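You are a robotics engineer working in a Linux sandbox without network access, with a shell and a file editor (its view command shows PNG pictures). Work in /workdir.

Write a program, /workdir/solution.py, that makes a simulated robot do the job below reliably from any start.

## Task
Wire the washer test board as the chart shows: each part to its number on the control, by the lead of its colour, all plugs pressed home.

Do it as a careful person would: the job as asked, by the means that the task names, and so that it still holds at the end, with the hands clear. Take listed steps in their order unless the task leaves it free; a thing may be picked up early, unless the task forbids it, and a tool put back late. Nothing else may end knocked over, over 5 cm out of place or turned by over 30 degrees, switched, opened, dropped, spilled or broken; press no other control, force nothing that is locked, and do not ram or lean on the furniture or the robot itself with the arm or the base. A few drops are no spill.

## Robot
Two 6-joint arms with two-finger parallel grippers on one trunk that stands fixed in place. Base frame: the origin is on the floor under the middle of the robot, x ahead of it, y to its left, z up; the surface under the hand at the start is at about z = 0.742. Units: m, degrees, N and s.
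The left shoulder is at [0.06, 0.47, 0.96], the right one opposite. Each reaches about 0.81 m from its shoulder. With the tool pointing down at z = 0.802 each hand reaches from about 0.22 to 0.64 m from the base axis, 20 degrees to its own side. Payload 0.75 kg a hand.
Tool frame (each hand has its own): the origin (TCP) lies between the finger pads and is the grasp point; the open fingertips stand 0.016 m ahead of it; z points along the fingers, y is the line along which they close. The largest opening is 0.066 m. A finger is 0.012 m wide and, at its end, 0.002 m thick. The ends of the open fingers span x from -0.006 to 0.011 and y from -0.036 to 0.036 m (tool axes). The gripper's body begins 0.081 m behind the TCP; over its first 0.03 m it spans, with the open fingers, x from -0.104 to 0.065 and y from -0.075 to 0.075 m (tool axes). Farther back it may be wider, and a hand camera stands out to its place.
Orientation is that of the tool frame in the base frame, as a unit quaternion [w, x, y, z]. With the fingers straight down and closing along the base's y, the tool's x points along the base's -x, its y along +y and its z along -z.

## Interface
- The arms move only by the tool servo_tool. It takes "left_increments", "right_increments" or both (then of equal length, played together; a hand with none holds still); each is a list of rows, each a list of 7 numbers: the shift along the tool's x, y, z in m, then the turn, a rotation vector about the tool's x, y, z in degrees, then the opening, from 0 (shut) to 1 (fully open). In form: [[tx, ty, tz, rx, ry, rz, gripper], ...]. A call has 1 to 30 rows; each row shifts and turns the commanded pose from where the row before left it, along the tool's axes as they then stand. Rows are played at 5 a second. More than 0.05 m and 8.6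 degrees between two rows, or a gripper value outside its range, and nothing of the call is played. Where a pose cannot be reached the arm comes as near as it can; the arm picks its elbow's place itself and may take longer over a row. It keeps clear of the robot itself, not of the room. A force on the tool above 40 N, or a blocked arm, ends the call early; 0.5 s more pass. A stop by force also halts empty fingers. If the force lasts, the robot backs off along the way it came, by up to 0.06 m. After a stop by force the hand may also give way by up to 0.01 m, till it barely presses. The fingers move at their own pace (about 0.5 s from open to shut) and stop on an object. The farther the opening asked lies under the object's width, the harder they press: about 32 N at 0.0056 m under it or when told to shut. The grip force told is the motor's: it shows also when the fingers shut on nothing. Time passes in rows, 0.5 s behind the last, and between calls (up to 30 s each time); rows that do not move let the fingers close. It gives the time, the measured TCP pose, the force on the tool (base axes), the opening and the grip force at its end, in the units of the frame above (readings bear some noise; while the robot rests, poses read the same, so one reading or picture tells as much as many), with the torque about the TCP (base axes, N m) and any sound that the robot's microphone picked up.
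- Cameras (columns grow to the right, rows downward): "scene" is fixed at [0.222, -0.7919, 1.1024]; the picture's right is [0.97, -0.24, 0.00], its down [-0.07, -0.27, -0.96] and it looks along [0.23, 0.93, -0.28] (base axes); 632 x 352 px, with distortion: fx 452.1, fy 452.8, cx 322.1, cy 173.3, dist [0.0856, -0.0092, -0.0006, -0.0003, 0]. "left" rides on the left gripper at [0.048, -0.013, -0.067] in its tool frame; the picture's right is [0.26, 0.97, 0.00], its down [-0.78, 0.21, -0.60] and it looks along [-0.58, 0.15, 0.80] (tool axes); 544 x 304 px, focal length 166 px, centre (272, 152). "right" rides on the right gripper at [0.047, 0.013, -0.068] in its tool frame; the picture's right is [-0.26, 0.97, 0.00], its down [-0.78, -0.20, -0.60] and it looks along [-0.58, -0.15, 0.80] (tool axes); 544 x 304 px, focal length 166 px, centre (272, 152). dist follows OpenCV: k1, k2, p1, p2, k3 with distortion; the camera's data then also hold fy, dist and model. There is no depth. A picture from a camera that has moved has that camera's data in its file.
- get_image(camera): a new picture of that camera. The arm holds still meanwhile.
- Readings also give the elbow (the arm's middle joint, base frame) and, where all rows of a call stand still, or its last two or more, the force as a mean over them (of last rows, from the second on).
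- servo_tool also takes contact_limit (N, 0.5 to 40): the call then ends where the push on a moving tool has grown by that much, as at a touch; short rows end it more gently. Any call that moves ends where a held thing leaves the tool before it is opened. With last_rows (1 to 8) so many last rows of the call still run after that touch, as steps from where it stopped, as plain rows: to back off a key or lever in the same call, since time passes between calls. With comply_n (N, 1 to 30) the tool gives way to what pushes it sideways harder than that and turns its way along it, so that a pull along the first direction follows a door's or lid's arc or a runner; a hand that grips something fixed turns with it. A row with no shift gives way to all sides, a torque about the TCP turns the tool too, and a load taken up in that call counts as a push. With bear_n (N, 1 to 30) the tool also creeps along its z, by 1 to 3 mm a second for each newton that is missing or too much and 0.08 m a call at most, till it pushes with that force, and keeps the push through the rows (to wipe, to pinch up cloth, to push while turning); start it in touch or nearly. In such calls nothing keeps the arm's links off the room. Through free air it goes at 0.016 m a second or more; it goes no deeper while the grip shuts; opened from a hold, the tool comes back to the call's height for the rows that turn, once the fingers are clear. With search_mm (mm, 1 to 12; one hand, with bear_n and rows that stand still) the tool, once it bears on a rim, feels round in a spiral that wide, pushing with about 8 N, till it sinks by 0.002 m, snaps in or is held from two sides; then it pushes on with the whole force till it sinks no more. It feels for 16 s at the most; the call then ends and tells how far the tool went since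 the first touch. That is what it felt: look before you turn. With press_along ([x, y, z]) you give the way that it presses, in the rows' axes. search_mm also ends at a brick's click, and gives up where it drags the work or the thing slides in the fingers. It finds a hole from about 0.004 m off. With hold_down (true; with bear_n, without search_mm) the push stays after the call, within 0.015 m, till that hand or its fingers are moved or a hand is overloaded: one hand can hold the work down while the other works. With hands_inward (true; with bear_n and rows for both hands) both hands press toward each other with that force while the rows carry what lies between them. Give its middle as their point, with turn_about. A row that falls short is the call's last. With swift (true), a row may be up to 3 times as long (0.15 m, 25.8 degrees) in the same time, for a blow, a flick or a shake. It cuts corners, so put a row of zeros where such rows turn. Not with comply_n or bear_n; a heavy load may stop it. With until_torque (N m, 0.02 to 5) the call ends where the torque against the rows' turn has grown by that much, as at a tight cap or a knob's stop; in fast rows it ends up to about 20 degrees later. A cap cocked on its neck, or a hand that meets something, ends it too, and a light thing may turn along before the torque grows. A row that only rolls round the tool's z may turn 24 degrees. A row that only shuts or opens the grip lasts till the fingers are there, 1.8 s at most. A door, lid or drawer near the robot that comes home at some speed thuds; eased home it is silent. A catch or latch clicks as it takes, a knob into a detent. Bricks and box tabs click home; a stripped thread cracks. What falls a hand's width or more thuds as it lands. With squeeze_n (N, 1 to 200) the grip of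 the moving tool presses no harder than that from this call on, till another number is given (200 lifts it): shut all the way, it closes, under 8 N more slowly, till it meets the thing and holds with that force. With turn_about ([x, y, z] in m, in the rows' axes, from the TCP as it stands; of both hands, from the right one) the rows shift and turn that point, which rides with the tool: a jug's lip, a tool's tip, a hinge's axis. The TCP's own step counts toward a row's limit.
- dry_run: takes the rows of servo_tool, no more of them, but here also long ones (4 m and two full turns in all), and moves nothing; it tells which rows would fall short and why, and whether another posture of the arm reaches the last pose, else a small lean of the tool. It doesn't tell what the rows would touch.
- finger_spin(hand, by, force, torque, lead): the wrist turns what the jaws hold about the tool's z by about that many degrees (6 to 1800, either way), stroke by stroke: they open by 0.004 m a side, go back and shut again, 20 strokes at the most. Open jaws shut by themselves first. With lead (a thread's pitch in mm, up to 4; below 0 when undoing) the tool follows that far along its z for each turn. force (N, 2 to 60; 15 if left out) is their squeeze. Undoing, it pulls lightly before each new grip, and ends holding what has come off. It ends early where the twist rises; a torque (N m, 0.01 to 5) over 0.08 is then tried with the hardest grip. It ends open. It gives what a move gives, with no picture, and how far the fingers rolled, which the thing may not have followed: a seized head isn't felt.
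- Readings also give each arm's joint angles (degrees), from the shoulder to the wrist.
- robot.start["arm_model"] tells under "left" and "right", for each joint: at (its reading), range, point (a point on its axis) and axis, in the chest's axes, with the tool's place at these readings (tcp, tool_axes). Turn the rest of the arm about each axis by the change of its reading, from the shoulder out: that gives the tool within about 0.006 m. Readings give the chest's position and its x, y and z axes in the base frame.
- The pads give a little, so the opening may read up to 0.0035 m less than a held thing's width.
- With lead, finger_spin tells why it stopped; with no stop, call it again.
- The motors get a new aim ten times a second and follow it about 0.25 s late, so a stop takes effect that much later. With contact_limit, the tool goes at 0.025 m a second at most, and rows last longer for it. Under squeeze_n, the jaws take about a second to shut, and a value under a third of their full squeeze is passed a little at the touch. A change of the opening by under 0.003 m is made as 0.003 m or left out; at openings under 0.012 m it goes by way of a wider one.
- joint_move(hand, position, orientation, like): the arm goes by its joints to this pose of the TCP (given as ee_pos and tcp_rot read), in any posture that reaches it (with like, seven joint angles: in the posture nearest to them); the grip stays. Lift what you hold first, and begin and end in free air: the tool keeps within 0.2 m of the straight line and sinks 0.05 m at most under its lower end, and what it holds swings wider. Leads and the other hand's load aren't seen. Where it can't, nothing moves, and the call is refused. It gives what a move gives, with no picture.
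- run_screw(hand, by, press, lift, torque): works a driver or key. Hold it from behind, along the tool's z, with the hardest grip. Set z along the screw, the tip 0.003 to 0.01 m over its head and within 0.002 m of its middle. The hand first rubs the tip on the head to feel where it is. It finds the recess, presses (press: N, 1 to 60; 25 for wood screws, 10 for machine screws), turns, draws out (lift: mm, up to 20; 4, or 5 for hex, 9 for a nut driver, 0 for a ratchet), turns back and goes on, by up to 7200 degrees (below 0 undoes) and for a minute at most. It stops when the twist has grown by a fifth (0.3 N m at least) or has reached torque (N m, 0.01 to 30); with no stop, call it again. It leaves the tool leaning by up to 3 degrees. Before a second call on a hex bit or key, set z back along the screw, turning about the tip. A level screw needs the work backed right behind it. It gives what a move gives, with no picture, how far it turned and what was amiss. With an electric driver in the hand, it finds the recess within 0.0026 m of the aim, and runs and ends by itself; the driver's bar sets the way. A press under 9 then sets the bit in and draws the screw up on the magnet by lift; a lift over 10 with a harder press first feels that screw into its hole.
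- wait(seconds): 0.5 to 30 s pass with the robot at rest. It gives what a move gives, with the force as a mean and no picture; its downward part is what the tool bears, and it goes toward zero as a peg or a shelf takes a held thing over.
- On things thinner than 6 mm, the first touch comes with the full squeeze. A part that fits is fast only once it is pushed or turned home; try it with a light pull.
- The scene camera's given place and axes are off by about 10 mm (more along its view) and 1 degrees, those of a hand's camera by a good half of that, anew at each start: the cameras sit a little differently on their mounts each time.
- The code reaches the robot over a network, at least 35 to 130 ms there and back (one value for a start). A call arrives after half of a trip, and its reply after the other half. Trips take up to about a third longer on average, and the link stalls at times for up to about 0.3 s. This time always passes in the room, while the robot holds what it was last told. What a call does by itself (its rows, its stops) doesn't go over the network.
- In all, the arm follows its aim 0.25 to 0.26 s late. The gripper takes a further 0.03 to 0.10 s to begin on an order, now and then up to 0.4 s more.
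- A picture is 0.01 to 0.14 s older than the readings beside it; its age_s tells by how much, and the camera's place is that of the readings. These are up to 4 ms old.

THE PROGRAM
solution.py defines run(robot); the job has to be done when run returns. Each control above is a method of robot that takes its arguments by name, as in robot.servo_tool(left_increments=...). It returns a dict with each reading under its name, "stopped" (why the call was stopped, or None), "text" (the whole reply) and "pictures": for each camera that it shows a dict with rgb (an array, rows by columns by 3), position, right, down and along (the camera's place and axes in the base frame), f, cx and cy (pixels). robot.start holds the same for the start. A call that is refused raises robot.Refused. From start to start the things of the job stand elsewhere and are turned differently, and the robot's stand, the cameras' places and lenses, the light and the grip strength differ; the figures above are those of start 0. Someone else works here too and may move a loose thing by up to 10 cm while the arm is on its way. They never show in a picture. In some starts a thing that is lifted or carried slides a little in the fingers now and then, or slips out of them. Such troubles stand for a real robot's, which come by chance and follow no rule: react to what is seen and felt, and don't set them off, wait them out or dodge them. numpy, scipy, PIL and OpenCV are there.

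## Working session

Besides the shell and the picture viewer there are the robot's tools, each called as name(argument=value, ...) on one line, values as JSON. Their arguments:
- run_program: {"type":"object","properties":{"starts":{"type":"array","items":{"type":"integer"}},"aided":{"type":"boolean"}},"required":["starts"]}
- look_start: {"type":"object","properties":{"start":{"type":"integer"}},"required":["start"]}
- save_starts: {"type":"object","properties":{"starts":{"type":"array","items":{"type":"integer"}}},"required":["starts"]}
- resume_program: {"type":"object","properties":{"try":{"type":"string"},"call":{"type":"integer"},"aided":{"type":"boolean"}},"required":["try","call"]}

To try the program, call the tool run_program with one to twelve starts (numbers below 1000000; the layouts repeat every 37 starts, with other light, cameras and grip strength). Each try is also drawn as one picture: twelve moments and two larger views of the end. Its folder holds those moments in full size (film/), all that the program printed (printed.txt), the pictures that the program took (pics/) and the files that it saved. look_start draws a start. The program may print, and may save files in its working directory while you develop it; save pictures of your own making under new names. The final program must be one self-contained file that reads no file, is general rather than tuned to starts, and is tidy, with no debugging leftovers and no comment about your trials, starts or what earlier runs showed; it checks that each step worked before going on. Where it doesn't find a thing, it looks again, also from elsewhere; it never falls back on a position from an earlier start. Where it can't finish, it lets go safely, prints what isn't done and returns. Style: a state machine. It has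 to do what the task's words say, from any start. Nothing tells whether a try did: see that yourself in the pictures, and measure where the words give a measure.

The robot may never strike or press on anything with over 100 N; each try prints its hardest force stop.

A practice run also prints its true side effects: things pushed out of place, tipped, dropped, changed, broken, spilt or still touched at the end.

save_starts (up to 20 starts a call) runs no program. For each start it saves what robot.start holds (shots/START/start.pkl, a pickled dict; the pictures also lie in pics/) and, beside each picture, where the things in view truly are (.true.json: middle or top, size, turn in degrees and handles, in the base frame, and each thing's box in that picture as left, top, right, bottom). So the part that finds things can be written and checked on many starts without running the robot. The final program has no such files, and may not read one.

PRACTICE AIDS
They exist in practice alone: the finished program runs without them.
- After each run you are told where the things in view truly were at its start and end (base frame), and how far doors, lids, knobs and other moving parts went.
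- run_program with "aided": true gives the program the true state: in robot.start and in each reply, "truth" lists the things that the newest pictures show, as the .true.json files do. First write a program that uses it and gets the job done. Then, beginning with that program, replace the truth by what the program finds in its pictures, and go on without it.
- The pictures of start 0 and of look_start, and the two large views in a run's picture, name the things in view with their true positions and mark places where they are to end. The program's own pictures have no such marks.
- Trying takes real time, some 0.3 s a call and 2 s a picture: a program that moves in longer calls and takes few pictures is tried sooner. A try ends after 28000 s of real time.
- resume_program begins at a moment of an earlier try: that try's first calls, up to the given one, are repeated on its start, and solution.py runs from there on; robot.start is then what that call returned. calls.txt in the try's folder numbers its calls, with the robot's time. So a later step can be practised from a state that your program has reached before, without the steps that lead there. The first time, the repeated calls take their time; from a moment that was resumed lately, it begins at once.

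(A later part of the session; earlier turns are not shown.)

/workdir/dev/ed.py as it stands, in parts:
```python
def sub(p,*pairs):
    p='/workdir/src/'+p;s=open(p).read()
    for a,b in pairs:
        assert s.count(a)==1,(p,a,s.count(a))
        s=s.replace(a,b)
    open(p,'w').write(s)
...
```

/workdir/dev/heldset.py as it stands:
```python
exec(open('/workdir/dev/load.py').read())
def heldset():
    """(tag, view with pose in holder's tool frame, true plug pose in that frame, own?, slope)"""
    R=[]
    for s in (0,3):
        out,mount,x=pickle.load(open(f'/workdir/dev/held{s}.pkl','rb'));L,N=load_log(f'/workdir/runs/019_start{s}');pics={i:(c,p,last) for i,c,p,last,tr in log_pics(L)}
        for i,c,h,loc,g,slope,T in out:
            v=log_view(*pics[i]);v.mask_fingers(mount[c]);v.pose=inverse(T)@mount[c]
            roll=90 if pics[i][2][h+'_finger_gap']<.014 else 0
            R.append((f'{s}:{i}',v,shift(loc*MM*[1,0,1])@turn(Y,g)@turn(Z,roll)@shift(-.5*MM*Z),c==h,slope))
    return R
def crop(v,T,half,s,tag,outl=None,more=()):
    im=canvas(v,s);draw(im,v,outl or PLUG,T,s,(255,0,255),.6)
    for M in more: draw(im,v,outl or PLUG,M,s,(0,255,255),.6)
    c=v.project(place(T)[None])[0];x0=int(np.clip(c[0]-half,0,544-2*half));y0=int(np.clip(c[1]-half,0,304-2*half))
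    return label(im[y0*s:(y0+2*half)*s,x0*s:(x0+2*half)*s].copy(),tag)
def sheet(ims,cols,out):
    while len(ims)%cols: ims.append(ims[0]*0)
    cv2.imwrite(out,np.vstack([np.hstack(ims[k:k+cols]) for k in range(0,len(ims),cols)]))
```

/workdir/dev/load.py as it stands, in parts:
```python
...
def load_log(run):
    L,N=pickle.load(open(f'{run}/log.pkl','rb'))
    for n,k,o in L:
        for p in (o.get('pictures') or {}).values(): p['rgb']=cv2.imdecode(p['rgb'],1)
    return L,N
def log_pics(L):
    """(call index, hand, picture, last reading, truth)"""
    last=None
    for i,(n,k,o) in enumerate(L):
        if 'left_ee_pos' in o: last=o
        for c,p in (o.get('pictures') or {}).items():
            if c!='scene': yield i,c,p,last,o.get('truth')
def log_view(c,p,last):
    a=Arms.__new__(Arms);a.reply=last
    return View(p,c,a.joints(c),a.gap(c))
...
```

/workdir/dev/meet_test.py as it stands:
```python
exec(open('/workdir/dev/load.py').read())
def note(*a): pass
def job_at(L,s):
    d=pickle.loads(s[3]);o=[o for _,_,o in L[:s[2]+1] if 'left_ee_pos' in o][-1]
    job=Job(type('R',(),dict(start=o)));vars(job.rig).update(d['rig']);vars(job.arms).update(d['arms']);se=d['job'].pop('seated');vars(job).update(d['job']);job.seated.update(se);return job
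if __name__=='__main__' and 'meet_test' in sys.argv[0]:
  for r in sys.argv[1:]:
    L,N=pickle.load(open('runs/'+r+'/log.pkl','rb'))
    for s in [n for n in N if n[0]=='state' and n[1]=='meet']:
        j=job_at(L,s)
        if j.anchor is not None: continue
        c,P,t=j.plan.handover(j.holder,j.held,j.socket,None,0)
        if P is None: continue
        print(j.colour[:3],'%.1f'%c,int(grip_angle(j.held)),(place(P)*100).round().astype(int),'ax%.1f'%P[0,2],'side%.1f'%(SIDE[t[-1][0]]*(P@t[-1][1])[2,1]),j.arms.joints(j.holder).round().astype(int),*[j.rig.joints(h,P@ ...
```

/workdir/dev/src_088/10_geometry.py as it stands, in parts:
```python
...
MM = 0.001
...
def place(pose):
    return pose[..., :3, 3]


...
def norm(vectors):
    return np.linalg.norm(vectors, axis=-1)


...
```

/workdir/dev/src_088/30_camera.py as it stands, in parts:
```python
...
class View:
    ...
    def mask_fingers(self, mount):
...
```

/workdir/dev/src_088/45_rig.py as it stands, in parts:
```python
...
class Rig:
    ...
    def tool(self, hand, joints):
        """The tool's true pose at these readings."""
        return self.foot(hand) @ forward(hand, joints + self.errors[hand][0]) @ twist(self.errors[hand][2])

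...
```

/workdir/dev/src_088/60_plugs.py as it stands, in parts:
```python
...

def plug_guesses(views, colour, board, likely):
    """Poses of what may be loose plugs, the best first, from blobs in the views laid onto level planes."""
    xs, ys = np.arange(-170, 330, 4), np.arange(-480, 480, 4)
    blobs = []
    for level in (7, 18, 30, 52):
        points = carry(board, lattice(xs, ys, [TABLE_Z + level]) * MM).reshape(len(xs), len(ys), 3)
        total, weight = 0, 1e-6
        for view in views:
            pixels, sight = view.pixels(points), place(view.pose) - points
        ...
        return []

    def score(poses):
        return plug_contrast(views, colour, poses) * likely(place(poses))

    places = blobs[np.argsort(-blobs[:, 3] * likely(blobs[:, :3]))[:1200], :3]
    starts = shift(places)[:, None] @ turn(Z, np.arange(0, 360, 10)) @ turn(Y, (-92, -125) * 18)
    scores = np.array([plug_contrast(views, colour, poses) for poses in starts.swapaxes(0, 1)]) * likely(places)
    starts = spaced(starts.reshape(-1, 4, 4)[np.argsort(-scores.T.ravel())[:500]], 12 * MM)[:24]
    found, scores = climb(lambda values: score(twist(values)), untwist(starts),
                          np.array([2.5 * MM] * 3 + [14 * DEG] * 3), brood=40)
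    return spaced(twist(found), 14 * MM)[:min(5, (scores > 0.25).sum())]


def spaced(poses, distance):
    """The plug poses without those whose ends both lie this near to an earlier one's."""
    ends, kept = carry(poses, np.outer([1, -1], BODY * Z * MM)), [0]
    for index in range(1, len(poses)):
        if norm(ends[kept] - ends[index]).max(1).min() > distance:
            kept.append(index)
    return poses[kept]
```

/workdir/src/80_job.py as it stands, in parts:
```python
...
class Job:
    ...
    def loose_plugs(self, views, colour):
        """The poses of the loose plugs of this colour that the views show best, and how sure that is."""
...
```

```bash
cd /workdir && cat dev/t_find2.py; echo ------; cat dev/findset.py | head -50; echo -----; cat dev/mkfind.py | head -40; ls -la /tmp/*.pkl 2>/dev/null; nproc; free -g
```

```text
exec(open('/workdir/dev/findset.py').read())
cols=sys.argv[1].split(',') if sys.argv[1]!='all' else None
rows=[]
for run in sys.argv[2:]:
    seen=[]
    for tag,col,rig,seated,V,T in findset(run,cols):
        class A: pass
        a=A();a.rig=rig;pl=Planner(a,seated)
        if not T: continue
        if any(norm(T[0][0]-s)<.003 for s in seen): continue
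        seen.append(T[0][0])
        W=views_of([v for v in V if v.state=='find'],T[0][0],2)
        if len(W)<2: continue
        G=plug_guesses(W,col,rig.board,pl.free,4);row=[]
        for v in W: row.append(label(patch(v,T[0][0])[0],tag[4:]))
        for g in G:
            U=views_of(W,place(g));P,sc=locate_plug(U,col,g);c=plug_contrast(U,col,P[None])[0];sh=(sc-.3*c)/.7
            for v in W:
                im,f=patch(v,place(P));px=f(v.pixels(carry(P,np.array([[0,0,0],[0,0,17.]])*MM)))
                cv2.circle(im,tuple(px[0].astype(int).tolist()),2,(0,0,255),-1);cv2.circle(im,tuple(px[1].astype(int).tolist()),2,(0,255,0),-1)
                row.append(label(im,'%d/%d %d'%(sh*100,c*100,len(U))))
        while len(row)<10: row.append(row[0]*0)
        rows.append(np.hstack(row))
cv2.imwrite('view/f2.png',np.vstack(rows[:10]))
------
exec(open('/workdir/dev/heldset.py').read())
def findset(run,colours=None):
    """episodes: (tag, colour, rig, seated, views, true loose plugs [(centre in calibrated frame, truth)])"""
    L,N=load_log('/workdir/runs/'+run);pics={i:(c,p,last,tr) for i,c,p,last,tr in log_pics(L)}
    S=[(n[1],n[2],n[3]) for n in N if n[0]=='state'];out=[];cur=None
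    last=pickle.loads(S[-1][2]);Bl=last['rig']['board']
    # offset truth->calibrated from seated plugs
    T={tuple(t['centre']) for i in list(pics)[-25:] for t in pics[i][3] or [] if 'plug' in t['name'] and t.get('tilt',0)<3}
    A=[];Bq=[]
    for so in last['job']['seated']:
        p=carry(Bl,np.array([[*so,11.5]])*MM)[0];d=[t for t in T if norm(np.array(t)-p)<.015]
        if d: A.append(np.mean(d,0));Bq.append(p)
    F=np.eye(4)
    if A:
        A=np.array(A);Bq=np.array(Bq);c0=shift(A.mean(0))
        f=least_squares(lambda x:np.r_[(carry(c0@twist(x)@inverse(c0),A)-Bq).ravel()/MM,x[3:]*100],np.zeros(6));F=c0@twist(f.x)@inverse(c0)
    for (name,i0,blob),(_,i1,_) in zip(S,S[1:]):
        if name not in('find','pick','choose','examine'): cur=None;continue
        if name=='choose': continue
        d=pickle.loads(blob);rig=Rig();vars(rig).update(d['rig']);col=d['job']['colour']
        if colours and col not in colours: continue
        if cur is None or cur[1]!=col: cur=[f'{run[:3]}_{run[9:]}:{i0}',col,rig,set(d['job']['seated']),[],{}];out.append(cur)
        for i in range(i0+1,i1+1):
            k=L[i][1]
            if any(k.get(h+'_increments',[[1]*7])[0][6]==0 for h in HANDS) or L[i][2].get('stopped'): cur=None;break
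            if i in pics:
                c,p,la,tr=pics[i];v=log_view(c,p,la);v.mask_fingers(rig.mount[c]);v.pose=rig.tool(c,v.joints)@rig.mount[c];v.i=i;v.state=name;cur[4].append(v)
                for t in tr or []:
                    if t['name']==col+' plug' and t.get('tilt',0)>8:
                        q=carry(F,np.array([t['centre']]))[0]
                        if all(norm(q-o[0])>.004 for o in cur[5].values()): cur[5][len(cur[5])]=(q,t)
    return [(*e[:5],list(e[5].values())) for e in out if e[4]]
def patch(v,q,mm=35,size=128):
    c=v.pixels(q[None])[0];r=mm*MM*v.focal/carry(inverse(v.pose),q[None])[0,2]
    M=np.array([[2*r/size,0,c[0]-r],[0,2*r/size,c[1]-r]])
    return cv2.warpAffine(canvas(v,1),M,(size,size),flags=cv2.WARP_INVERSE_MAP|cv2.INTER_CUBIC),lambda px:(px-c+r)*size/2/r
def cases(f,cols=None):
    for tag,col,r,seated,W,T in pickle.load(open(f,'rb')):
        if cols and col not in cols: continue
        rig=Rig();vars(rig).update(r);V=[]
        for w in W: v=View.__new__(View);vars(v).update(w);V.append(v)
        class A: pass
        a=A();a.rig=rig
        yield tag,col,rig,Planner(a,seated),V,T
-----
"""cache finder cases: mkfind.py out.pkl runs..."""
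exec(open('/workdir/dev/findset.py').read())
R=[]
for run in sys.argv[2:]:
    for tag,col,rig,seated,V,T in findset(run):
        if not T: continue
        W=views_of([v for v in V if v.state=='find'],T[0][0],3)
        if len(W)<2: continue
        R.append((tag,col,vars(rig),seated,[vars(v) for v in W],T))
pickle.dump(R,open(sys.argv[1],'wb'));print(len(R))
-rw-r--r-- 1 agent agent      78570 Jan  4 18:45 /tmp/C.pkl
-rw-r--r-- 1 agent agent  626125092 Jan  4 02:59 /tmp/find20.pkl
-rw-r--r-- 1 agent agent   70569846 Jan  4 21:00 /tmp/first.pkl
-rw-r--r-- 1 agent agent  586471294 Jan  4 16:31 /tmp/held3.pkl
-rw-r--r-- 1 agent agent 1023551557 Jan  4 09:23 /tmp/seat.pkl
2
               total        used        free      shared  buff/cache   available
Mem:               3           0           2           0           0           3
Swap:              0           0           0
```

```bash
cd /workdir && cat > /tmp/t3.py <<'EOF'
exec(open('/workdir/dev/meet_test.py').read())
import time,glob,gc
src0=open('/workdir/src/60_plugs.py').read()
src0=src0[src0.index('def plug_guesses'):src0.index('def spaced')]
variants={'base':[], 'wide':[('[:500]','[:2000]'),('[:24]','[:100]'),('brood=40','rounds=9, brood=50'),('12 * MM)[','9 * MM)[')]}
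F={}
for name,subs in variants.items():
    s=src0
    for a,b in subs: assert a in s; s=s.replace(a,b)
    exec(s);F[name]=plug_guesses
for run in sys.argv[1:]:
    L,N=load_log(run)
    S=[n for n in N if n[0]=='state'];pics={i:(c,p,last) for i,c,p,last,tr in log_pics(L)}
    for k,s in enumerate(S[:-4]):
        if s[1]=='find' and S[k+2][1]=='pick' and S[k+3][1]=='lift':
            j=job_at(L,S[k+2])
            if j.colour!='black': continue
            rig=j.rig;V=[]
            for i in range(s[2]+1,S[k+1][2]+1):
                if i in pics:
                    c,p,last=pics[i];v=log_view(c,p,last);v.mask_fingers(rig.mount[c]);v.pose=rig.tool(c,v.joints)@rig.mount[c];V.append(v)
            for a in range(0,min(len(V),9),3):
                out=[]
                for name in F:
                    plug_guesses=F[name]
                    P,su=j.loose_plugs(V[a:a+3],j.colour)
                    d=min([norm(place(p-j.plug))/MM for p in P],default=999)
                    out.append('%s n%d d%5.1f s%.2f'%(name,len(P),d,su))
                print(run[5:],s[2],a,*out,flush=True)
    del L,N,pics;gc.collect()
EOF
timeout 560 python3 /tmp/t3.py runs/088_*
```

```text
088_start2036 301 0 base n2 d  0.0 s0.69 wide n2 d  0.7 s0.69
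088_start2036 354 0 base n1 d  0.0 s0.63 wide n1 d  1.0 s0.64
088_start2038 282 0 base n2 d  0.0 s0.78 wide n2 d  0.3 s0.76
088_start2038 334 0 base n1 d  2.1 s0.56 wide n1 d  1.8 s0.56
088_start2038 334 3 base n1 d  0.0 s0.58 wide n1 d  0.1 s0.59
088_start2039 277 0 base n2 d  0.0 s0.75 wide n2 d  0.5 s0.75
088_start2039 327 0 base n1 d  0.0 s0.69 wide n1 d  0.2 s0.68
088_start2041 296 0 base n2 d  0.0 s0.69 wide n2 d  0.5 s0.69
088_start2041 355 0 base n1 d  0.0 s0.65 wide n1 d  0.5 s0.66
088_start2043 257 0 base n2 d  0.0 s0.76 wide n2 d  0.6 s0.76
088_start2043 307 0 base n1 d  2.6 s0.44 wide n1 d  2.2 s0.47
088_start2043 307 3 base n1 d  0.0 s0.64 wide n1 d  0.2 s0.63
088_start2045 277 0 base n2 d  0.0 s0.76 wide n2 d  2.2 s0.75
088_start2045 331 0 base n1 d  0.0 s0.69 wide n1 d  0.2 s0.69
088_start2046 286 0 base n2 d  0.0 s0.69 wide n2 d  0.6 s0.69
088_start2046 340 0 base n1 d  0.0 s0.74 wide n1 d  0.4 s0.74
088_start2048 291 0 base n2 d  0.0 s0.72 wide n2 d  0.7 s0.72
088_start2048 502 0 base n1 d143.1 s0.26 wide n1 d143.4 s0.29
088_start2048 502 3 base n1 d205.5 s0.27 wide n1 d205.0 s0.25
088_start2048 502 6 base n1 d188.9 s0.24 wide n1 d185.8 s0.24
088_start2049 286 0 base n2 d  0.0 s0.73 wide n2 d  0.2 s0.73
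088_start2049 345 0 base n1 d  7.0 s0.39 wide n1 d  4.6 s0.41
088_start2049 345 3 base n1 d  0.0 s0.71 wide n1 d  0.1 s0.71
088_start2050 315 0 base n2 d  0.0 s0.71 wide n2 d  2.7 s0.72
088_start2050 364 0 base n1 d  0.0 s0.72 wide n1 d  0.2 s0.72
088_start2051 272 0 base n2 d  0.0 s0.80 wide n2 d  2.2 s0.79
088_start2051 325 0 base n1 d  0.0 s0.67 wide n1 d  0.3 s0.67
088_start2058 297 0 base n2 d  0.0 s0.74 wide n2 d  0.2 s0.74
088_start2058 351 0 base n1 d  0.0 s0.76 wide n1 d  0.4 s0.77
```

```bash
cd /workdir && python3 - <<'EOF'
exec(open('dev/ed.py').read())
sub('60_plugs.py',('[:500]], 12 * MM)[:24]','[:2000]], 9 * MM)[:100]'),('brood=40)','rounds=9, brood=50)'))
EOF
python3 dev/build.py && cp -r src dev/src_089 && grep -n "note(\|shot(\|snap(\|#D\|open(\|pickle\|truth\|resume" solution.py; awk 'length>120' solution.py | wc -l; python3 -m pyflakes solution.py 2>&1 | head; grep -n "#" solution.py
```

```text
1748 lines
0
python3.13: No module named pyflakes
15:# ---------------------------------------------------------------- geometry
96:# ---------------------------------------------------------------- arm kinematics
163:# ---------------------------------------------------------------- fitting models to pictures
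302:# ---------------------------------------------------------------- hand cameras
304:# Convex pieces of one finger: tool x, distance from the gripping face, tool z (mm).
394:# ---------------------------------------------------------------- the board
396:# Board frame (mm): origin in the mouth of the middle part's socket, x toward the control, z up.
467:# ---------------------------------------------------------------- calibration
472:    # For each arm: offsets of the joints' readings, of its foot and of its tool.
525:# ---------------------------------------------------------------- moving the arms
528:# For each joint: how far friction keeps it from its aim (degrees), and its stiffness (N m a degree).
691:# ---------------------------------------------------------------- seeing the plugs
693:# Plug frame (mm): origin in the middle of the body, z toward the metal tip, y along the wide side.
696:# The middle of the fingers' pads in the tool frame.
698:# For each colour: its direction in the chroma plane, and where it begins to count and counts in full.
852:# ---------------------------------------------------------------- choosing grips and poses
857:# Boxes (mm): the parts, the table, the board, the control and the sockets in the board's frame; the robot's deck.
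863:# How far from its anchor a lead's plug is handed over, and how far it is carried.
912:    # Where the pads take a plug (mm along it), and the cost of the weaker grip across its corners.
1047:                # A lead keeps the bend that it hangs in, and it is to trail to the inserter's own side.
1082:# ---------------------------------------------------------------- the job
1084:# The chart: the parts from left to right, each with its lead's colour and its number on the control.
1090:# Tries at a socket: how many before it is put off, how many in all, and at which its lead is laid down anew.
1093:# Yaw, tilt and lean of a hand that looks onto a spot.
1095:# Ways for a hand to leave the work: a roll, then a step ahead and to the left with the fingers raised.
1115:    # Moving about
1158:    # Looking
1205:    # Holding
1298:    # Plugging in
1400:    # States
1547:            # A free lead goes up over its own place, so that it drags no other along.
```

```bash
cd /workdir && sed -n 94,470p solution.py
```

```text
# ---------------------------------------------------------------- arm kinematics

SIDE = {"left": 1, "right": -1}
SHOULDER = {"left": np.array([0.06, 0.47, 0.96]), "right": np.array([0.06, -0.47, 0.96])}
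UPPER_ARM, FOREARM, HAND_LENGTH, ELBOW_CRANK = 0.30585, 0.3, 0.19973, 11.227
JOINT_LIMITS = np.array([[-60, -70, 16, -165, 12, -167], [120, 67.5, 160, 165, 120, 167]])
UNREACHABLE = 100


def tool_pose(position, yaw=0.0, tilt=0.0):
    """Fingers down, then raised by tilt toward the heading yaw, the camera below them."""
    return shift(position) @ turn(Z, yaw) @ turn(Y, 180 - tilt)


def links(hand, joints):
    """The frames of the six joints and of the tool, for rows of joint angles."""
    angles, sign = np.moveaxis(np.asarray(joints, float), -1, 0), -SIDE[hand]
    base = shift(SHOULDER[hand]) @ turn(Z, sign * angles[0])
    shoulder = base @ turn(Y, angles[1] + ELBOW_CRANK)
    elbow = shoulder @ shift(UPPER_ARM * Z) @ turn(Y, angles[2] - ELBOW_CRANK)
    forearm = elbow @ shift(FOREARM * Z) @ turn(Z, sign * angles[3])
    wrist = forearm @ turn(Y, angles[4])
    flange = wrist @ turn(Z, sign * angles[5])
    return base, shoulder, elbow, forearm, wrist, flange, flange @ shift(HAND_LENGTH * Z)


def forward(hand, joints):
    return links(hand, joints)[-1]


def jacobian(hand, joints):
    """How the TCP shifts for a degree of each joint."""
    places = place(forward(hand, joints[..., None, :] + np.vstack([np.zeros(6), np.eye(6) * 0.01])))
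    return np.swapaxes(places[..., 1:, :] - places[..., :1, :], -1, -2) / 0.01


def solve(hand, poses):
    """The joint angles for these tool poses; the elbow of a pose out of reach lies beyond its limit."""
    wrist = place(poses) - poses[..., :3, 2] * HAND_LENGTH - SHOULDER[hand]
    span, sign = np.clip(norm(wrist), 0.05, UPPER_ARM + FOREARM - 1e-6), -SIDE[hand]
    bend = np.arccos((span ** 2 - UPPER_ARM ** 2 - FOREARM ** 2) / (2 * UPPER_ARM * FOREARM)) / DEG
    lift = np.arccos((span ** 2 + UPPER_ARM ** 2 - FOREARM ** 2) / (2 * span * UPPER_ARM))
    lean = (np.arccos(unit(wrist)[..., 2]) - lift) / DEG
    rest = turn(Y, -lean - bend) @ turn(Z, -heading(wrist)) @ poses
    return np.stack([sign * heading(wrist), lean - ELBOW_CRANK, bend + ELBOW_CRANK - (norm(wrist) - span) / MM,
                     sign * heading(rest[..., :2, 2]), np.arccos(np.clip(rest[..., 2, 2], -1, 1)) / DEG,
                     sign * heading(rest[..., 2, :2] * [-1, 1])], -1)


def strain(joints):
    """A cost that grows toward the joints' limits and is prohibitive beyond them."""
    margins = np.minimum(joints - JOINT_LIMITS[0], JOINT_LIMITS[1] - joints) / [8, 4, 12, 12, 10, 8]
    return np.where(margins > 0, 4 * np.exp(-np.abs(margins)), UNREACHABLE - 10 * margins).sum(-1)


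def straight(hand, start, end):
    """Joint waypoints that keep the TCP on a straight line while the wrist turns evenly."""
    route = np.linspace(start, end, 17)
    line = np.linspace(*place(forward(hand, route[[0, -1]])), 17)
    inner = route[1:-1]
    for _ in range(8):
        misses = line[1:-1] - place(forward(hand, inner))
        steps = np.linalg.pinv(jacobian(hand, inner)[..., :3], 0.05) @ misses[..., None]
        inner[:, :3] = np.clip(inner[:, :3] + np.clip(steps[..., 0], -12, 12), *JOINT_LIMITS[:, :3])
    return route[1:]


# ---------------------------------------------------------------- fitting models to pictures

def sample(image, pixels):
    """The image at pixel positions (... x 2), interpolated; zero outside it."""
    grid = np.clip(pixels, -9, 9999).astype(np.float32).reshape(-1, pixels.shape[-2], 2)
    values = cv2.remap(image, grid, None, cv2.INTER_LINEAR)
    return values.reshape(pixels.shape[:-1] + image.shape[2:])


class Outline:
    """Points along the edges of a rigid thing, and the boxes that can hide them."""

    def __init__(self):
        self.rows = np.zeros((0, 10))
        self.solids = np.zeros((0, 2, 3))

    def line(self, start, end, spacing, dark=(0, 0, 0), weight=1.0):
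        """An edge (mm); dark points to its darker side, where that is known."""
        start, end = np.array(start, float), np.array(end, float)
        count = max(1, round(norm(end - start) / spacing))
        step = (end - start) / count
        rows = [np.r_[(start + (i + 0.5) * step) * MM, step * MM, np.array(dark) * MM, weight]
                for i in range(count)]
        self.rows = np.vstack([self.rows, rows])

    def patch(self, xs, ys, z, spacing, darkness=0, weight=1.0):
        """A level rectangle that is darker (1) or lighter (-1) than its ground."""
        for i, inward in ((0, darkness), (1, -darkness)):
            self.line((xs[i], ys[0], z), (xs[i], ys[1], z), spacing, inward * X, weight)
            self.line((xs[0], ys[i], z), (xs[1], ys[i], z), spacing, inward * Y, weight)

    def solid(self, xs, ys, zs):
        corners = np.array([xs, ys, zs], float).T + [[0.05], [-0.05]]
        self.solids = np.vstack([self.solids, [corners * MM]])

    def box(self, xs, ys, zs, spacing, weight=1.0):
        for z in zs:
            self.patch(xs, ys, z, spacing, weight=weight)
        for x, y in lattice(xs, ys):
            self.line((x, y, zs[0]), (x, y, zs[1]), spacing, weight=weight)
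        self.solid(xs, ys, zs)

    def hidden(self, points, eye):
        """Which points lie behind one of the solids, seen from the eye."""
        rays = (eye - points + 1e-9)[:, None, None]
        spans = (self.solids[None] - points[:, None, None]) / rays
        enter, leave = spans.min(2).max(-1), spans.max(2).min(-1)
        return ((enter < leave) & (leave > 0) & (enter < 1)).any(1)


def find_edges(view, pixels, normals, darker, reach, keep=4):
    """Offsets and strengths of the sharpest edges across each pixel."""
    steps = np.arange(-reach - 1, reach + 1.1, 0.5)
    track = pixels[:, None] + steps[:, None] * normals[:, None]
    aside = (normals[:, ::-1] * [1, -1])[:, None]
    profile = sum(sample(view.rgb, track + k * aside) for k in (-1, 0, 1)) / 3
    slope = profile[:, 2:] - profile[:, :-2]
    size = norm(slope)
    before, peak, after = size[:, :-2], size[:, 1:-1], size[:, 2:]
    contrast = norm(slope[:, 1:-1] / (profile[:, 2:-2] + 25))
    strength = contrast ** 2 / (contrast ** 2 + 0.1 ** 2)
    strength *= (peak > before) & (peak >= after) & (sample(view.clear, track[:, 2:-2]) > 0.99)
    strength *= slope[:, 1:-1].sum(-1) * darker[:, None] <= 0
    offset = steps[2:-2] + 0.25 * (after - before) / np.maximum(2 * peak - before - after, 1e-6)
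    best = np.argsort(-strength, 1)[:, :keep]
    return np.clip(np.take_along_axis(offset, best, 1), -99, 99), np.take_along_axis(strength, best, 1)


def edge_terms(view, outline, poses, reach):
    """Edge candidates for the visible outline at poses[0], and how it moves with the other poses."""
    points = outline.rows[:, :3]
    pixels = view.project(carry(poses[0], points))
    shown = (sample(view.clear, pixels) > 0.99) & ~outline.hidden(points, place(inverse(poses[0])))
    if not shown.any():
        return None
    rows, points, pixels = outline.rows[shown], points[shown], pixels[shown]
    along = view.project(carry(poses[0], points + rows[:, 3:6] * 0.1)) - pixels
    normals = unit(along[:, ::-1] * [1, -1])
    darkward = view.project(carry(poses[0], points + rows[:, 6:9] * 0.1)) - pixels
    darker = np.sign((darkward * normals).sum(1).round(6))
    moves = ((view.project(carry(poses[1:], points)) - pixels) * normals).sum(-1).T
    weights = rows[:, 9] * np.minimum(1, 4 * norm(along))
    return (moves, weights, *find_edges(view, pixels, normals, darker, reach))


class Fit:
    """Parameters of a model, the share of its edges that were met, and what those tell."""

    def __init__(self, values, share=0.0, met=0.0, information=None):
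        self.values, self.share, self.met, self.information = values, share, met, information


def fit_edges(views, outline, in_camera, spread, reaches, start=None, tries=40):
    """Lay an outline on the edges of the views.

    in_camera(view, values) gives the model's poses in the camera for rows of parameters, which are
    expected about zero with the covariance spread @ spread.T.
    """
    count = spread.shape[1]
    state = np.zeros(count) if start is None else np.linalg.lstsq(spread, start, rcond=None)[0]
    random = np.random.default_rng(0)
    for reach in reaches:
        nudged = (state + np.vstack([np.zeros(count), np.eye(count) * 0.01])) @ spread.T
        terms = [edge_terms(view, outline, in_camera(view, nudged), reach) for view in views]
        terms = [term for term in terms if term]
        if not terms:
            return Fit(spread @ state)
        moves, weights, offsets, strengths = (np.concatenate(part) for part in zip(*terms))
        moves = moves / 0.01
        steps = random.normal(size=(tries, count)) * np.linspace(0, 1.5, tries)[:, None]
        steps /= np.maximum(1, np.abs(steps @ moves.T).mean(1) * 2 / reach)[:, None]
        for blur in np.r_[np.geomspace(max(1, reach / 4), 0.7, 8), 0.7, 0.7]:
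            misses = offsets - (steps @ moves.T)[..., None]
            votes = strengths * np.exp(-0.5 * np.minimum((misses / blur) ** 2, 60))
            belief = votes * (0.5 * weights / blur ** 2 / (votes.sum(-1) + 0.2))[..., None]
            information = (moves.T * belief.sum(-1)[:, None]) @ moves
            pull = (belief * misses).sum(-1) @ moves - (state + steps)
            steps += np.linalg.solve(information + np.eye(count), pull[..., None])[..., 0]
        met = votes.max(-1) @ weights
        best = np.argmax(met - 0.5 * norm(state + steps) ** 2)
        state, tries = state + steps[best], max(4, tries // 4)
    scale = np.linalg.pinv(spread)
    return Fit(spread @ state, met[best] / weights.sum(), met[best], scale.T @ information[best] @ scale)


def climb(score, starts, spread, rounds=6, brood=60):
    """Random hill climbing from each row of starts; gives the rows and scores, best first."""
    random = np.random.default_rng(0)
    rows = np.arange(len(starts))
    for size in np.geomspace(1, 0.25, rounds):
        steps = random.normal(size=(len(starts), brood, len(spread))) * spread * size
        steps[:, 0] = 0
        trials = starts[:, None] + steps
        scores = score(trials.reshape(-1, len(spread))).reshape(-1, brood)
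        starts = trials[rows, scores.argmax(1)]
    order = np.argsort(-scores.max(1))
    return starts[order], scores.max(1)[order]


# ---------------------------------------------------------------- hand cameras

# Convex pieces of one finger: tool x, distance from the gripping face, tool z (mm).
FINGER_PIECES = [
    [(8.5, 0, 16.8), (-0.5, -0.5, 15.5), (8.5, 2, 16), (-25, 6, -50), (-24, 7, -56), (20, 4.5, -38),
     (20, 25.5, -38), (-25, 25.5, -50), (19.5, 7, -57)],
    [(x, y, z) for x, z in ((19.5, -37), (24.2, -41.9), (26.4, -44.6), (27.5, -47.1), (27.6, -50.3),
                            (26.3, -53.2), (24.2, -55.6), (19.5, -57.5)) for y in (5.5, 26)],
    [(x, y, z) for x in (19.5, -19) for y in (7, 26) for z in (-56, -74)],
]


def finger_outline(gap, length):
    """The ends of both fingers, and their outer edges over the given share of their length."""
    outline = Outline()
    for side in (1, -1):
        for start, end, share, dark in (((8.5, 1.7, 16), (17.9, 21.1, -30), length, -X),
                                        ((-0.5, -0.3, 15.2), (-22, 5.7, -42), length, side * Y),
                                        ((-0.5, -0.3, 15.5), (8.5, 0, 16.8), 1, -Z)):
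            start, end = ((np.array(point) + Y * gap / MM / 2) * [1, side, 1] for point in (start, end))
            outline.line(start, start + (end - start) * share, 1.5, dark)
    return outline


def picture_pose(picture):
    pose = shift(picture["position"])
    axes = np.array([picture["right"], picture["down"], picture["along"]]).T
    pose[:3, :3] = Rotation.from_matrix(axes).as_matrix()
    return pose


class View:
    """One picture of a hand camera, with the state of its arm."""

    def __init__(self, picture, hand, joints, gap):
        self.hand, self.joints, self.gap = hand, joints, gap
        self.focal = picture["f"]
        self.centre = np.array([picture["cx"], picture["cy"]]) - 0.5
        self.rgb = cv2.GaussianBlur(np.asarray(picture["rgb"], np.float32), (0, 0), 0.6)
        self.clear = np.pad(np.ones(np.array(self.rgb.shape[:2]) - 6, np.float32), 3)
        self.pose = self.told_pose = picture_pose(picture)
        logs = np.log(self.rgb + 8)
        self.light = logs.mean(-1)
        self.chroma = logs[..., ::2] - logs[..., 1:2]
        self.chroma -= self.grey_point()
        self.maps = {}

    def grey_point(self):
        """The colour cast: the commonest nearly neutral chroma."""
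        chroma = self.chroma[::4, ::4][self.light[::4, ::4] > 4]
        grey = np.zeros(2, np.float32)
        for width in (0.15, 0.12, 0.1, 0.08, 0.08):
            weights = np.exp(-0.5 * (norm(chroma - grey) / width) ** 2)
            grey = weights @ chroma / (weights.sum() + 1)
        return grey

    def project(self, points):
        """Pixels of points in the camera's frame; those behind it land far outside."""
        depth = points[..., 2:]
        return np.where(depth > 0, points[..., :2], 1) / np.maximum(depth, 1e-4) * self.focal + self.centre

    def pixels(self, points):
        return self.project(carry(inverse(self.pose), points))

    def rays(self, pixels):
        flat = (pixels - self.centre) / self.focal
        return unit(np.c_[flat, np.ones(len(flat))]) @ self.pose[:3, :3].T

    def mask_fingers(self, mount):
        covered = np.zeros(self.clear.shape, np.uint8)
        for piece in FINGER_PIECES:
            for side in (1, -1):
                points = carry(inverse(mount), (np.array(piece) * MM + Y * self.gap / 2) * [1, side, 1])
                points[:, 2] = np.maximum(points[:, 2], MM)
                cv2.fillConvexPoly(covered, cv2.convexHull(self.project(points).round().astype(np.int32)), 1)
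        self.clear *= 1 - cv2.dilate(covered, np.ones((5, 5), np.uint8))


def fit_mount(views, mount):
    """The camera's true pose in the tool frame, from the open fingers' edges; and the fit's share."""
    spread = np.diag([5 * MM] * 3 + [0.5 * DEG] * 3)

    def in_camera(_, values):
        return inverse(mount @ twist(values))

    tips, whole = (finger_outline(views[0].gap, length) for length in (0.5, 1))
    starts = lattice(*[(-8, 0, 8)] * 3, [0], [0], [0]) * MM
    rough = (fit_edges(views, tips, in_camera, spread, (20, 8), start).values for start in starts)
    fit = max((fit_edges(views, whole, in_camera, spread, (6, 3), start) for start in rough), key=lambda fit: fit.share)
    return mount @ twist(fit.values), fit.share


# ---------------------------------------------------------------- the board

# Board frame (mm): origin in the mouth of the middle part's socket, x toward the control, z up.
PART_YS = (144, 72, 0, -72, -144)
CONTROL_X = 134.7
CONTROL_YS = (104, 52, 0, -52, -104)
BOARD_XS, BOARD_YS, BOARD_Z, TABLE_Z = (-67.5, 169.1), (-187.7, 187.7), -33.5, -45.5


def add_mouth(outline, x, y):
    outline.patch((x - 3.6, x + 3.6), (y - 6.7, y + 6.7), 0, 2, 1, 1.5)


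def board_outline():
    outline = Outline()
    outline.box(BOARD_XS, BOARD_YS, (TABLE_Z, BOARD_Z), 5, 0.5)
    outline.box((103.1, 156.4), (-134.2, 134.2), (BOARD_Z, 0), 3, 0.7)
    for y in CONTROL_YS:
        add_mouth(outline, CONTROL_X, y)
    for y in PART_YS:
        add_mouth(outline, 0, y)
        outline.box((-12.7, 12.7), (y - 14.7, y + 14.7), (BOARD_Z, 0), 3)
        outline.patch((-65.5, -52.7), (y - 33.5, y + 33.5), BOARD_Z, 5, -1, 0.5)
        outline.solid((-44, -13), (y - 22, y + 22), (BOARD_Z, -5))
    return outline


def board_swatches():
    """Groups of points with the colour they should show (wood, red, blue), and their weights."""
    ys, xs = np.linspace(-175, 175, 15), np.linspace(-40, 155, 8)
    groups = [(lattice((30, 60, 90), ys, [BOARD_Z]), 0, 2), (lattice(xs, (-178, 178), [BOARD_Z]), 0, 2),
              (lattice(xs, (-199, 199), [TABLE_Z]), 0, -1), (lattice([-79], ys, [TABLE_Z]), 0, -1),
              (lattice((112, 148), ys[2:-2], [0]), 0, -1), (lattice((-6, 6), PART_YS, [0]), 0, -1),
              (lattice((-32, -24), (9, 17), [0]), 1, 1), (lattice((-32, -24), (-9, -17), [0]), 2, 1)]
    points = np.vstack([group for group, _, _ in groups]) * MM
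    weights = np.vstack([np.tile(np.eye(3)[colour] * weight / len(group), (len(group), 1))
                         for group, colour, weight in groups])
    return points, weights


BOARD = board_outline()


def fit_board(view, rough, doubt):
    """The board's pose in the camera, near a rough one; and the fit."""
    spread = np.diag([MM] * 3 + [0.4 * DEG] * 3) * doubt
    spread[:3, 3:] = np.cross(place(inverse(rough)), spread[3:, 3:]).T
    fit = fit_edges([view], BOARD, lambda _, values: rough @ twist(values), spread, (3 + 2 * doubt, 4, 3))
    return rough @ twist(fit.values), fit


def find_board(view):
    """Search a whole picture for the board; gives its pose in the camera."""
    red, blue = view.chroma[..., 0], view.chroma[..., 1]
    wood = ramp(0.6 * red - 0.8 * blue, 0.2, 0.4) * ramp(red, 0.75, 0.55) * ramp(red, 0.02, 0.1)
    colours = cv2.GaussianBlur(np.dstack([wood, ramp(red, 0.5, 0.8), ramp(blue - red, 0.4, 0.8)]), (0, 0), 2)
    points, weights = board_swatches()
    to_camera = inverse(view.pose)

    def score(values):
        return (sample(colours, view.project(carry(to_camera @ twist(values), points))) * weights).sum((1, 2))

    grid = lattice(np.arange(0.22, 0.62, 0.012), np.arange(-0.26, 0.26, 0.012), [0.785], [0], [0],
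                   np.arange(-20, 21, 10) * DEG)
    spread = np.array([8 * MM] * 3 + [3 * DEG] * 3)
    found, _ = climb(score, grid[np.argsort(-score(grid))[:6]], spread, rounds=10, brood=100)
    fits = []
    for rough in to_camera @ twist(found):
        fit = fit_edges([view], BOARD, lambda _, values: rough @ twist(values), np.diag(spread), (10, 5, 3))
        fits.append((rough @ twist(fit.values), fit.share))
    return max(fits, key=lambda fit: fit[1])[0]


# ---------------------------------------------------------------- calibration

class Rig:
    """The arms' true geometry and the board's place, as all pictures of the board so far tell them."""
```

```bash
cd /workdir && sed -n 467,692p solution.py
```

```text
# ---------------------------------------------------------------- calibration

class Rig:
    """The arms' true geometry and the board's place, as all pictures of the board so far tell them."""

    # For each arm: offsets of the joints' readings, of its foot and of its tool.
    SPREAD = np.array([[1.5, 0.7, 0.7, 3, 2, 2.5], [3 * MM] * 3 + [DEG] * 3, [MM] * 3 + [0.5 * DEG] * 3])

    def __init__(self):
        self.forget()

    def forget(self):
        self.errors = {hand: np.zeros((3, 6)) for hand in HANDS}
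        self.sightings = {hand: [] for hand in HANDS}
        self.mount = {}
        self.board = None

    def foot(self, hand):
        return shift(SHOULDER[hand]) @ twist(self.errors[hand][1]) @ shift(-SHOULDER[hand])

    def tool(self, hand, joints):
        """The tool's true pose at these readings."""
        return self.foot(hand) @ forward(hand, joints + self.errors[hand][0]) @ twist(self.errors[hand][2])

    def joints(self, hand, poses):
        """The readings at which the tool truly has these poses."""
        plain = inverse(self.foot(hand)) @ poses @ inverse(twist(self.errors[hand][2]))
        return solve(hand, plain) - self.errors[hand][0]

    def learn(self, view, rough=None, doubt=1.0):
        """Calibrate by a view if it shows the board well; tells whether it did."""
        seen, fit = fit_board(view, inverse(view.pose) @ self.board if rough is None else rough, doubt)
        if fit.share < 0.5 or fit.met < 40:
            return False
        covariance = 4 * inverse(fit.information + np.eye(6)) + np.diag([0.4 * MM] * 3 + [0.1 * DEG] * 3) ** 2
        self.sightings[view.hand].append((view.joints, seen, np.linalg.cholesky(inverse(covariance)).T))
        if self.board is None:
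            self.board = view.pose @ seen
        self.adjust()
        return True

    def adjust(self):
        data = {hand: [np.array(part) for part in zip(*rows)] for hand, rows in self.sightings.items() if rows}

        def misses(values):
            self.board = shift(values[:3] * MM) @ turn(Z, values[3])
            self.errors = dict(zip(HANDS, values[4:].reshape(2, 3, 6) * self.SPREAD))
            parts = [values[4:]]
            for hand, (joints, seen, whitening) in data.items():
                gaps = untwist(inverse(self.board) @ self.tool(hand, joints) @ self.mount[hand] @ seen)
                parts.append((whitening @ gaps[..., None]).ravel())
            return np.concatenate(parts)

        errors = np.array([self.errors[hand] for hand in HANDS]) / self.SPREAD
        start = np.r_[place(self.board) / MM, heading(self.board[:, 0]), errors.ravel()]
        misses(least_squares(misses, start, loss="soft_l1", f_scale=2, ftol=1e-4, max_nfev=30).x)


# ---------------------------------------------------------------- moving the arms

FULL_GAP = 0.066
# For each joint: how far friction keeps it from its aim (degrees), and its stiffness (N m a degree).
DEAD_BAND = np.array([0.28, 0.65, 0.42, 0.15, 0.12, 0.25])
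STIFFNESS = np.array([0.75, 4.6, 4.0, 1.36, 0.65, 0.18])
SHOULDER_STOP = 67.8
WIGGLE = 0.8


class Mishap(Exception):
    """A step did not go as planned."""


def rows_needed(hand, path):
    """The share of a row that each step of a joint path takes at full speed."""
    poses = forward(hand, path)
    shifts, turns = apart(poses[:-1], poses[1:])
    return np.max([shifts / 0.048, turns / 8.4, np.abs(np.diff(path, axis=0)).max(1) / 11], 0) + 1e-6


class Arms:
    """Moves the tools to true poses through servo_tool and keeps track of what each arm has been told."""

    def __init__(self, robot, rig):
        self.robot, self.rig, self.reply = robot, rig, robot.start
        self.aim = {hand: self.joints(hand) for hand in HANDS}
        self.slack = {hand: np.zeros(6) for hand in HANDS}
        self.opening = {hand: min(FULL_GAP, self.gap(hand)) for hand in HANDS}
        self.sounds = set()

    def joints(self, hand):
        joints = np.delete(np.array(self.reply[hand + "_joint angles"], float), 2)
        miss = self.reply[hand + "_ee_pos"] - place(forward(hand, joints))
        return joints + np.linalg.pinv(jacobian(hand, joints), 0.05) @ miss

    def pose(self, hand):
        return self.rig.tool(hand, self.joints(hand))

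    def gap(self, hand):
        return self.reply[hand + "_finger_gap"]

    def force(self, hand):
        return np.array(self.reply[hand + "_contact_force"])

    def grips(self, hand):
        return self.opening[hand] == 0 and self.gap(hand) > 8 * MM

    def lag(self, hand):
        """How far the load keeps the joints from their aim."""
        return self.aim[hand] - self.slack[hand] - self.joints(hand)

    def side_load(self, hand):
        """How far the level part of the force on the tool winds up the joints."""
        return self.force(hand)[:2] @ jacobian(hand, self.joints(hand))[:2] / DEG / STIFFNESS

    def listen(self, reply):
        for line in reply["text"].splitlines():
            self.sounds.update(sound for sound in ("snap", "pop") if line.startswith("heard") and sound in line)
        return reply

    def look(self, hand):
        picture = self.listen(self.robot.get_image(camera=hand))["pictures"][hand]
        view = View(picture, hand, self.joints(hand), self.gap(hand))
        if hand in self.rig.mount:
            view.pose = self.pose(hand) @ self.rig.mount[hand]
            if not self.grips(hand):
                view.mask_fingers(self.rig.mount[hand])
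        return view

    def play(self, paths, **options):
        """One row for each entry of the hands' equally long joint paths; False if the call was stopped."""
        for first in range(0, len(next(iter(paths.values()))), 30):
            for hand, path in paths.items():
                part = np.array([self.aim[hand], *path[first:first + 30]])
                poses = forward(hand, part)
                steps = untwist(inverse(poses[:-1]) @ poses[1:]) / [1, 1, 1, DEG, DEG, DEG]
                opening = float(self.opening[hand] / FULL_GAP)
                options[hand + "_increments"] = [row + [opening] for row in steps.round(8).tolist()]
                for step in np.diff(part, axis=0):
                    self.slack[hand] = np.clip(self.slack[hand] + step, -DEAD_BAND, DEAD_BAND)
                self.aim[hand] = part[-1]
            self.reply = self.listen(self.robot.servo_tool(**options))
            if self.reply["stopped"] or "out of reach" in self.reply["text"]:
                for hand in HANDS:
                    self.aim[hand], self.slack[hand] = self.joints(hand), np.zeros(6)
                return False
        return True

    def follow(self, routes, pace, **options):
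        """Take the hands together through their joint waypoints, easing in and out."""
        marks = {hand: np.cumsum([0, *rows_needed(hand, route)]) for hand, route in routes.items()}
        for count in itertools.count(int(max(mark[-1] for mark in marks.values()) / pace) + 1):
            speeds = np.minimum(np.arange(1, count + 1), 3)
            progress = np.cumsum([0, *np.minimum(speeds, speeds[::-1])])
            paths = {hand: np.array([np.interp(progress / progress[-1], mark / mark[-1], angle)
                                     for angle in routes[hand].T]).T for hand, mark in marks.items()}
            if all(rows_needed(hand, path).max() <= pace for hand, path in paths.items()):
                return self.play({hand: path[1:] for hand, path in paths.items()}, **options)

    def move(self, goals, pace=1.0, free_lag=None, **options):
        """Straight to each hand's pose, or through its list of poses, aiming past the joints' friction."""
        routes = {}
        for hand, poses in goals.items():
            now, lag, route = self.joints(hand), self.lag(hand) if free_lag is None else free_lag, [self.aim[hand]]
            for joints in self.rig.joints(hand, np.reshape(poses, (-1, 4, 4))):
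                step, now = joints - now, joints
                lag = lag * np.exp(-(norm(step) / 40) ** 2)
                slack = np.where(np.abs(step) > 0.07, 0.9 * DEAD_BAND * np.sign(step), self.slack[hand] / 2)
                route.extend(straight(hand, route[-1], np.clip(joints + lag + slack, *JOINT_LIMITS)))
            routes[hand] = np.array(route)
        if not self.follow(routes, pace, **options):
            raise Mishap(self.reply["stopped"] or "a pose was out of reach")

    def sink(self, hand, pose, lag):
        """Approach a pose in short steps, stopping where the fingers land on something; gives the way left."""
        way = place(self.pose(hand) - pose)
        for planned in np.linspace(norm(way), 0, int(norm(way) / (6 * MM)) + 2)[1:]:
            self.move({hand: shift(planned * unit(way)) @ pose}, 0.3, lag)
            left = place(self.pose(hand) - pose) @ unit(way)
            if left > planned + 3.5 * MM:
                break
        return left

    def bear(self, hand, pose, force, lag, wiggles=0):
        """Wind up the soft joints till the tool, at this pose, presses straight down; then wiggle the wrist."""
        joints = self.rig.joints(hand, pose)
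        sinking = self.rig.joints(hand, shift(-MM * Z) @ pose) - joints
        unloaded = joints + lag + 0.9 * DEAD_BAND * np.tanh(sinking / 0.03)
        winding = -jacobian(hand, joints)[2] / DEG / STIFFNESS
        aim = unloaded + winding * min(force, max(0, SHOULDER_STOP - unloaded[1]) / winding[1])
        swings = [(0, 0, 0, np.cos(phase), np.sin(phase), 0) for phase in np.arange(wiggles) * 150 * DEG]
        route = np.array([self.aim[hand], aim, *(aim + WIGGLE * np.array(swing) / STIFFNESS for swing in swings), aim])
        route[1:, 1] = np.minimum(route[1:, 1], SHOULDER_STOP)
        self.follow({hand: route}, 0.15)

    def search(self, hand):
        """Let the arm feel for a hole below the tool. If it finds none, a nudge into a stop brings its aim back."""
        aim, down = forward(hand, self.aim[hand]), -self.pose(hand)[2, :3]
        if self.play({hand: [self.aim[hand]] * 4}, bear_n=9, search_mm=4, press_along=down.tolist()):
            self.play({hand: [solve(hand, shift(-3 * MM * Z) @ aim)]}, contact_limit=0.5)

    def settle(self, hand, pose, loose):
        """Correct the aim till the tool is at the pose, or blocked; a miss along the loose direction counts less."""
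        corrections = np.zeros(3)
        for attempt in range(10):
            now, before = self.pose(hand), self.joints(hand)
            miss = place(now) - place(pose)
            corrections += miss
            if norm(miss - 0.6 * loose * (miss @ loose)) < (1 + 0.1 * attempt) * MM and apart(now, pose)[1] < 1.5:
                break
            if norm(miss) > 9 * MM or norm(corrections) > 18 * MM or norm(self.force(hand)) > 20:
                return False
            self.move({hand: pose}, 0.3)
            went = self.joints(hand) - before
            self.slack[hand] = np.where(np.abs(went) > 0.12, DEAD_BAND * np.sign(went), self.slack[hand])
        return True

    def grip(self, hand, gap):
        self.opening[hand] = gap
        self.play({hand: [self.aim[hand]] * 2})

    def wait(self, seconds):
        self.reply = self.listen(self.robot.wait(seconds=seconds))


# ---------------------------------------------------------------- seeing the plugs
```

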